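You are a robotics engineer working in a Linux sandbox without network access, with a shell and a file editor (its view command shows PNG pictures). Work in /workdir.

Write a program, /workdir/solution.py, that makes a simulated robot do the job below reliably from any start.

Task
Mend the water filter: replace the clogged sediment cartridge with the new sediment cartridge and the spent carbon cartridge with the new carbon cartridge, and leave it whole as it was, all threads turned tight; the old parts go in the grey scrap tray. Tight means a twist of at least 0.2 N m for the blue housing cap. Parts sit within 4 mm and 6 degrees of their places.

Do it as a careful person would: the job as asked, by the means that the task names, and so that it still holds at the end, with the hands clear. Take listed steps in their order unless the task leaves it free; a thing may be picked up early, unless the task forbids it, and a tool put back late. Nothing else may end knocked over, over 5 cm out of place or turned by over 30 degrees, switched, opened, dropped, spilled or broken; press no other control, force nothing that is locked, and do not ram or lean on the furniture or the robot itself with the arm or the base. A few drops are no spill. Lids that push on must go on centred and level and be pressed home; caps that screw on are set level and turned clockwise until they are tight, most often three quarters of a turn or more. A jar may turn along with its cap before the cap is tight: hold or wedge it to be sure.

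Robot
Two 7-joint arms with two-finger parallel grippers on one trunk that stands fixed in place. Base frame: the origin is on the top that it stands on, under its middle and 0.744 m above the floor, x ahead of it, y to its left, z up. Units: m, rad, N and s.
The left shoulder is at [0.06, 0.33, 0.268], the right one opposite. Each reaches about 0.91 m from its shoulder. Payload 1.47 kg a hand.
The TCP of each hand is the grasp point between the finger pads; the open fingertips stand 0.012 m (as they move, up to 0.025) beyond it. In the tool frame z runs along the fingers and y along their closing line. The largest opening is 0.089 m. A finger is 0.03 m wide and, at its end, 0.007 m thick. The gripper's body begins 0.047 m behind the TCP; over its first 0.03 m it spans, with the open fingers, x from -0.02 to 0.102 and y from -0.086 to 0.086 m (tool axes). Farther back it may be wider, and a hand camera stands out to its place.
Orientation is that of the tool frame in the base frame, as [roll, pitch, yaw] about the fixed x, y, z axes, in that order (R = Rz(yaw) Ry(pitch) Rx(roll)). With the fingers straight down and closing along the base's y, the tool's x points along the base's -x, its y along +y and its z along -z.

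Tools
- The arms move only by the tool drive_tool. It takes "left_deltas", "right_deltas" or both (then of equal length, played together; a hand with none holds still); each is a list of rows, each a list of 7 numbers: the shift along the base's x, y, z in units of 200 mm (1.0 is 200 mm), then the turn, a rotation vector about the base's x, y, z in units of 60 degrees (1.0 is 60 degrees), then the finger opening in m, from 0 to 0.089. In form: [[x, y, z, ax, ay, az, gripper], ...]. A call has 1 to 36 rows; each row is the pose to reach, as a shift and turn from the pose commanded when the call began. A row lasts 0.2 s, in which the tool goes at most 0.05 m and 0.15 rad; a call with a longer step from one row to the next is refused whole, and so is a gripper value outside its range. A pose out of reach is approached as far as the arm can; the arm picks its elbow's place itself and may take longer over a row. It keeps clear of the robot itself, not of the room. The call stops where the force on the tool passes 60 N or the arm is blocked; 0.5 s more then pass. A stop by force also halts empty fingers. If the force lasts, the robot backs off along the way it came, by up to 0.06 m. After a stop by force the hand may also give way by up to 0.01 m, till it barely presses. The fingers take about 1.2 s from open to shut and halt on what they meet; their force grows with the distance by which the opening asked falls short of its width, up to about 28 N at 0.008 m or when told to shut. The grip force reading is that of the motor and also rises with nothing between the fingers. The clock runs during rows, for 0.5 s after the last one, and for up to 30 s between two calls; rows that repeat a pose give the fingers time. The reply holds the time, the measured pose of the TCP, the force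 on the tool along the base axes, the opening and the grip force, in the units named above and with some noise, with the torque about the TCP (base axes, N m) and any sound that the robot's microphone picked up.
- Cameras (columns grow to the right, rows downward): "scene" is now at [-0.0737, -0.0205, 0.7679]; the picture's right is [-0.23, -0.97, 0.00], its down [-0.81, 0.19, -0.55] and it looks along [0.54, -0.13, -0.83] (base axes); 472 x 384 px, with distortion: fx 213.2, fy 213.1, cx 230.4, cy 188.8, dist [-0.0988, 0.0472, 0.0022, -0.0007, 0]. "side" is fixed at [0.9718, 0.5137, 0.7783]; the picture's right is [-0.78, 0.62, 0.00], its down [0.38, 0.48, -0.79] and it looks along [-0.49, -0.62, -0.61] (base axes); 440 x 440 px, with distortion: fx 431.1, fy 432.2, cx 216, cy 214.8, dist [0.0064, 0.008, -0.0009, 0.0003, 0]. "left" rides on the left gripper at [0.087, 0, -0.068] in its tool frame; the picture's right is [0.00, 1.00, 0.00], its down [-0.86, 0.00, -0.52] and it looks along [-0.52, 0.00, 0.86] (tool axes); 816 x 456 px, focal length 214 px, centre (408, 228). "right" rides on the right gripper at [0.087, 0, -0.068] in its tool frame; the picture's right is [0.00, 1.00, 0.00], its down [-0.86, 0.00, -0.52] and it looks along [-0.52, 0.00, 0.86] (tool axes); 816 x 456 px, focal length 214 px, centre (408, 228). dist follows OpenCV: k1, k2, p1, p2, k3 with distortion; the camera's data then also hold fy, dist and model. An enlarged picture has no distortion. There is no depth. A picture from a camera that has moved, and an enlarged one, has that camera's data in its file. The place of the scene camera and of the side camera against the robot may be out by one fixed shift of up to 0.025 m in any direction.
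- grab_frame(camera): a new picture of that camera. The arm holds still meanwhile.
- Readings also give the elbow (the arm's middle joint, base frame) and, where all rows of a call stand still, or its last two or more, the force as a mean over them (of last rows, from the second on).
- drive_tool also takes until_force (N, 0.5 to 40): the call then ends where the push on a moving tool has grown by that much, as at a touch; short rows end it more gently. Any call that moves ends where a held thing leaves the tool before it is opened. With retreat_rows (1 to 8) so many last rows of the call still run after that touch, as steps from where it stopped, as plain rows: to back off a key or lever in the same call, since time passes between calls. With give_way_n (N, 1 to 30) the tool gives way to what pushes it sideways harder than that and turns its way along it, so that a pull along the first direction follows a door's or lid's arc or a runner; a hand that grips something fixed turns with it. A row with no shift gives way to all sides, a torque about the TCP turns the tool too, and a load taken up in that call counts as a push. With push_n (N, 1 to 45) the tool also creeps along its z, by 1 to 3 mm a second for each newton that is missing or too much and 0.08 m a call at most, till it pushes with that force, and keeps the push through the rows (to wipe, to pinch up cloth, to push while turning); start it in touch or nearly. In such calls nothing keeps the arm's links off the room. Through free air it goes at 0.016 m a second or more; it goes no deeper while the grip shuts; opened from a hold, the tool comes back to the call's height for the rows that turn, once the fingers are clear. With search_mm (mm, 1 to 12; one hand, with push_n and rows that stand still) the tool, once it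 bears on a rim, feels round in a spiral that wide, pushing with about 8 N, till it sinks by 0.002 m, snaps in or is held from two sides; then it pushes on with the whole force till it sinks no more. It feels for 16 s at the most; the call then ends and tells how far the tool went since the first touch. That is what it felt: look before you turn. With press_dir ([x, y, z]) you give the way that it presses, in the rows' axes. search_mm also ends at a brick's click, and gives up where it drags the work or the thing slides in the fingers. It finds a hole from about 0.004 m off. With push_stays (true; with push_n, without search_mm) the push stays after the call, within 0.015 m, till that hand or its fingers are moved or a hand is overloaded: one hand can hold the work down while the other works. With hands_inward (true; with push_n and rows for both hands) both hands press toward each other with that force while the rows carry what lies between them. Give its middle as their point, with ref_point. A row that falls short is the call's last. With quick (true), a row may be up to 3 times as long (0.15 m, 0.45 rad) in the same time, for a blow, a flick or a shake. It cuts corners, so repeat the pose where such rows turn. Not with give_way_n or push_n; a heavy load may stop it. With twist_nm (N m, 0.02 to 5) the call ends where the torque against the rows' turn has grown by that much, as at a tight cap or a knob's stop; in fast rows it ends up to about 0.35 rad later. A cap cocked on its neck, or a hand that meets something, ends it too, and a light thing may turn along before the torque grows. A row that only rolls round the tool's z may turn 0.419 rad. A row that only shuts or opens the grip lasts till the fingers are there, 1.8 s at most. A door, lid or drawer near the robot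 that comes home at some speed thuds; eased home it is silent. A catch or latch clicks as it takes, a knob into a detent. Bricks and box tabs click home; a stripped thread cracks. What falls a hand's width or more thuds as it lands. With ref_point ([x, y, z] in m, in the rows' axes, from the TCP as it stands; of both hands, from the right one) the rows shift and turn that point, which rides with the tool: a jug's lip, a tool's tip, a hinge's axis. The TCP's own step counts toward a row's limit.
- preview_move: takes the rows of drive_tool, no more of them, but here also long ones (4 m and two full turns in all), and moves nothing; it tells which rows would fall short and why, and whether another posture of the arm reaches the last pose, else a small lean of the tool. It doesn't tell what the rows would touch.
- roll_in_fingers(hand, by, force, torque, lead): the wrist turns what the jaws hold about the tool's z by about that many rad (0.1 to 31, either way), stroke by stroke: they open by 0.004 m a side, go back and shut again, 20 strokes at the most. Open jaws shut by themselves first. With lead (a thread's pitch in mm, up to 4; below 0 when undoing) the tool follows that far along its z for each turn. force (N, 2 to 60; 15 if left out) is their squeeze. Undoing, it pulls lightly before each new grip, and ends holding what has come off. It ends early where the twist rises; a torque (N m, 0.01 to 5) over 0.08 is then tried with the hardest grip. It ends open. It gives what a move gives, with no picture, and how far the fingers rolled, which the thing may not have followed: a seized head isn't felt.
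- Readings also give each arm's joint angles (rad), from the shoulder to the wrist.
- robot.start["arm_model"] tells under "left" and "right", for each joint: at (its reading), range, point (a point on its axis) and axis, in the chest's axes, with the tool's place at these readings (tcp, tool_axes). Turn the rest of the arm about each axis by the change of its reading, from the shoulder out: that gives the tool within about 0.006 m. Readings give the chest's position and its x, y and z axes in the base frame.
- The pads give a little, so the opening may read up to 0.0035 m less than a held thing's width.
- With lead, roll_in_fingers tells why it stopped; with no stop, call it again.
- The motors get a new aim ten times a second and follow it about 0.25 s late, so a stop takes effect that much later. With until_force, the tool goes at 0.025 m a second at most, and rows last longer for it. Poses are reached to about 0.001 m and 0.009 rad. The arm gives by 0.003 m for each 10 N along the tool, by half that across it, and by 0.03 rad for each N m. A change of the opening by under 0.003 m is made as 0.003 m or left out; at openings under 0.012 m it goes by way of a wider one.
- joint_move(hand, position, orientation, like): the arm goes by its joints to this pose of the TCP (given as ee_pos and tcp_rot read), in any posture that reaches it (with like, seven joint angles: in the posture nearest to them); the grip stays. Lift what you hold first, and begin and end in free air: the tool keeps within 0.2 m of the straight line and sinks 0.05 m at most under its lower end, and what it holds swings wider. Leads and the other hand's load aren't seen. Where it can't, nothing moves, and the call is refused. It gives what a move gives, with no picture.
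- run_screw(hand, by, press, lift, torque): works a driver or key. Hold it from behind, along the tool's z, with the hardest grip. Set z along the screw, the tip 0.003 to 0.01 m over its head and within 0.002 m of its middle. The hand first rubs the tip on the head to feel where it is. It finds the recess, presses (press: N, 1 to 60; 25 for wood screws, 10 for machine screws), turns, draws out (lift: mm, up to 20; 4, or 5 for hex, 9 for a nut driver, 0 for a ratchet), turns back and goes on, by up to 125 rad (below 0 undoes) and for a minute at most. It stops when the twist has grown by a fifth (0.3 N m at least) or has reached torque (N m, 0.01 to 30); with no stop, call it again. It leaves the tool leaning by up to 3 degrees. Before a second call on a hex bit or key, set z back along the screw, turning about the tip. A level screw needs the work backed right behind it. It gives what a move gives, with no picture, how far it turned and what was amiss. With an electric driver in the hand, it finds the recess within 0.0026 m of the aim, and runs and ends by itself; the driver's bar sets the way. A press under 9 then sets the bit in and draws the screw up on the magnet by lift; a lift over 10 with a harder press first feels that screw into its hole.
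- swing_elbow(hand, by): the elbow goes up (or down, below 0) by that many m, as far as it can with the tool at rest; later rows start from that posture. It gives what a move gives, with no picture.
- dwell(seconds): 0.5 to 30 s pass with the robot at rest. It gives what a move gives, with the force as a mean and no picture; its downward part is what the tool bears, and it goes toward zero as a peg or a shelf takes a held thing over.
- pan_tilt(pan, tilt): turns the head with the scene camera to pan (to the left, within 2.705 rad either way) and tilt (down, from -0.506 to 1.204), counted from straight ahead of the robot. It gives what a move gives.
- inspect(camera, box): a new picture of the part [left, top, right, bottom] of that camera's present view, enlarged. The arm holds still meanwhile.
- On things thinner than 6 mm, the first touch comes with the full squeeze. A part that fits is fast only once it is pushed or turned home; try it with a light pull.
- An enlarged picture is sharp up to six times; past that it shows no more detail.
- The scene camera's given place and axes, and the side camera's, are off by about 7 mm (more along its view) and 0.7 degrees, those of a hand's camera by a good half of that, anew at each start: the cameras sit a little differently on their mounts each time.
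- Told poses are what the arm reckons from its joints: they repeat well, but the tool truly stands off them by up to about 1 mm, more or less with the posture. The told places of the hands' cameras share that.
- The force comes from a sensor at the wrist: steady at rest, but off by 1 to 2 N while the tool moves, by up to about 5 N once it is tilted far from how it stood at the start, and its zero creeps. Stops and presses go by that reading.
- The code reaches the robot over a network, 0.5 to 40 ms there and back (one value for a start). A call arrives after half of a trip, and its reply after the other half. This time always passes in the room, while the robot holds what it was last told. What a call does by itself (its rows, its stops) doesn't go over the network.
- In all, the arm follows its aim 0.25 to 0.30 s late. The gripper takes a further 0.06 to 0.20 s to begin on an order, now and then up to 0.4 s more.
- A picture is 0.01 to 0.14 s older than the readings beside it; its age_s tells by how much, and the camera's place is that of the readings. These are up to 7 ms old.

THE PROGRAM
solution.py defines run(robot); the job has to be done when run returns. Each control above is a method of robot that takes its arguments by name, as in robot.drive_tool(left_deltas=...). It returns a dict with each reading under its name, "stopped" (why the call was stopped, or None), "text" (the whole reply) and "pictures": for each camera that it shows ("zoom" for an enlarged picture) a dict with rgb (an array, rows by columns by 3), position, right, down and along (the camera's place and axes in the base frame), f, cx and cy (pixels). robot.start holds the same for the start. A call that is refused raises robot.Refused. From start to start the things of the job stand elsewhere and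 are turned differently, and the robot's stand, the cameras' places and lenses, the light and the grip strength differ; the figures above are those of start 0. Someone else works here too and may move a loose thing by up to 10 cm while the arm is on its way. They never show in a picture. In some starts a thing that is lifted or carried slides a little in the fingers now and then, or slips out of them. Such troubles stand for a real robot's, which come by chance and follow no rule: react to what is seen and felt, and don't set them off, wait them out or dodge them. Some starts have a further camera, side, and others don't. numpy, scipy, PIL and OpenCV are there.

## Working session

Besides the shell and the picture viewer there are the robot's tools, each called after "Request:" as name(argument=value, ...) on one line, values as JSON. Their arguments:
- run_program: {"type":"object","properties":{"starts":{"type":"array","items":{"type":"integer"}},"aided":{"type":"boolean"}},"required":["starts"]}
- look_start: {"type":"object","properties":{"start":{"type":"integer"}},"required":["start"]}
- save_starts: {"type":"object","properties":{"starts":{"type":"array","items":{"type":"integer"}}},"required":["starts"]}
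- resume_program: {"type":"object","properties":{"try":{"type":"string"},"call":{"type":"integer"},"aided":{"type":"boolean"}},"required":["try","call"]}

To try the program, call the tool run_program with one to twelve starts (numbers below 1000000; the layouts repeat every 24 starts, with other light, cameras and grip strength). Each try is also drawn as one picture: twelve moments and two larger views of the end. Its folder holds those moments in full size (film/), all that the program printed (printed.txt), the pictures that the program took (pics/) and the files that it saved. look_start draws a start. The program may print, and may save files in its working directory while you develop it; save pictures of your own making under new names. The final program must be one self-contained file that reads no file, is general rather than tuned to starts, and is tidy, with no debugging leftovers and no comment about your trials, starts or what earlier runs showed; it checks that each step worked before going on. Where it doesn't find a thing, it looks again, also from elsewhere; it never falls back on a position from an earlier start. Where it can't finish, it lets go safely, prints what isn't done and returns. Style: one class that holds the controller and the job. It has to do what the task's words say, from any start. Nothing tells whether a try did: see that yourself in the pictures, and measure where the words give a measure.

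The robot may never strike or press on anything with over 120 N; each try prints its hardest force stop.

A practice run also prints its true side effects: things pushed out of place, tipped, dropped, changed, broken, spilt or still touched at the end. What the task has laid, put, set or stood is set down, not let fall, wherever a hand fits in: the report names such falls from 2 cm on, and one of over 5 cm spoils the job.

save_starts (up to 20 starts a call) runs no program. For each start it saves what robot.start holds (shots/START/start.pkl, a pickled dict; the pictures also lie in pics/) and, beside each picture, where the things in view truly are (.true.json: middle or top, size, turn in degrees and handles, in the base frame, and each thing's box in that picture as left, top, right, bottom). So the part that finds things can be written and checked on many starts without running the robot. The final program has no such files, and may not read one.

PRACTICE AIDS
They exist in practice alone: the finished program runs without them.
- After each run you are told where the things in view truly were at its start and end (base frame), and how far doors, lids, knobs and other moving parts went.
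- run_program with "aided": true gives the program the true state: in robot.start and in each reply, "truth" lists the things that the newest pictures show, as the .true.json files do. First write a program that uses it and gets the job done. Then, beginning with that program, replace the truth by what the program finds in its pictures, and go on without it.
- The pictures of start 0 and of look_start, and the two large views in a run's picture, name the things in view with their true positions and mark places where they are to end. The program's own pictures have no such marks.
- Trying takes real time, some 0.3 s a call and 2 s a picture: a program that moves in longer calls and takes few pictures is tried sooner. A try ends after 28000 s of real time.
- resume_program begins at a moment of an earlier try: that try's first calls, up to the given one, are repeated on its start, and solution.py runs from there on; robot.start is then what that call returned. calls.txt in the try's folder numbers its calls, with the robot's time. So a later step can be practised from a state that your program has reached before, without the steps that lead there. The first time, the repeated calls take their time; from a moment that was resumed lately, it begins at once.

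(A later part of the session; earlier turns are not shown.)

View /workdir/v/a313.png

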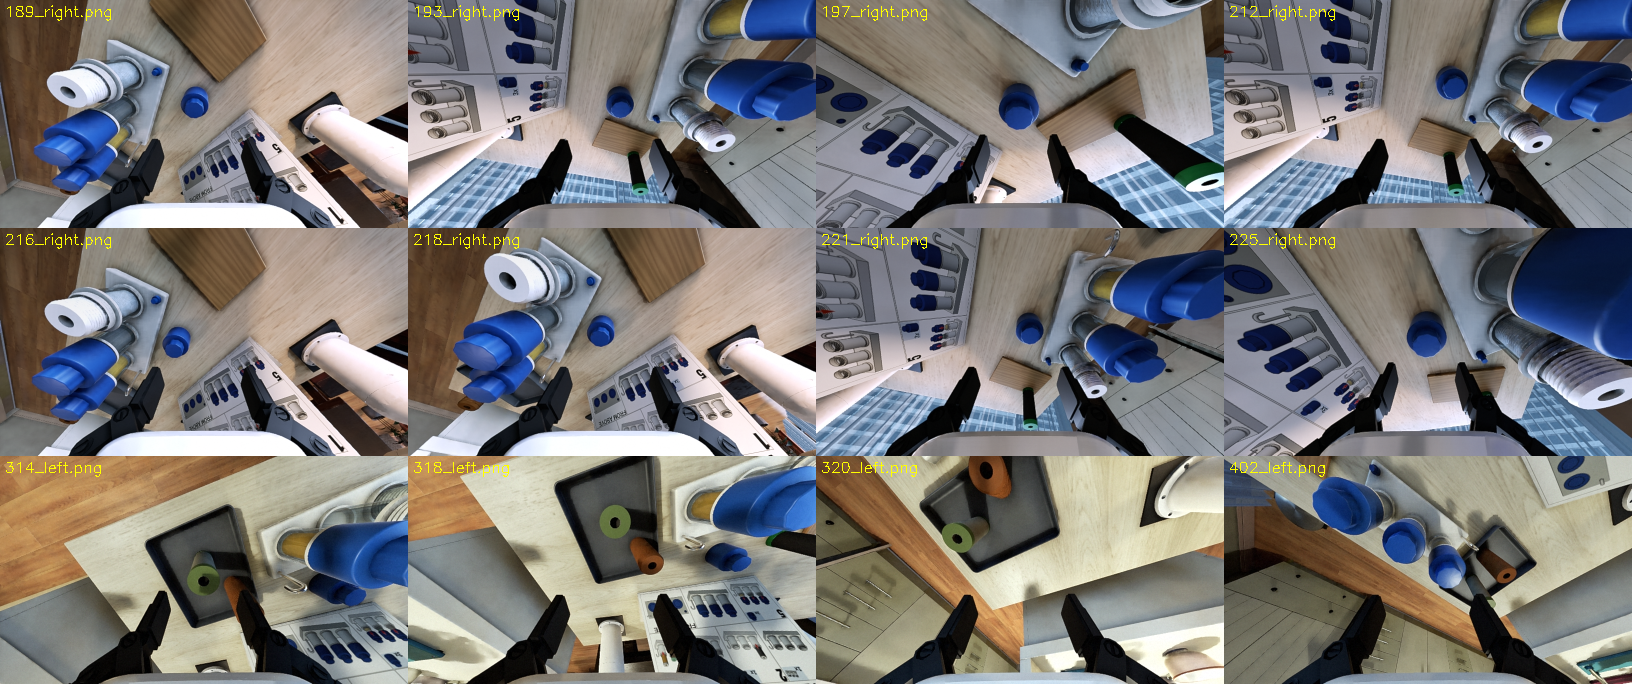

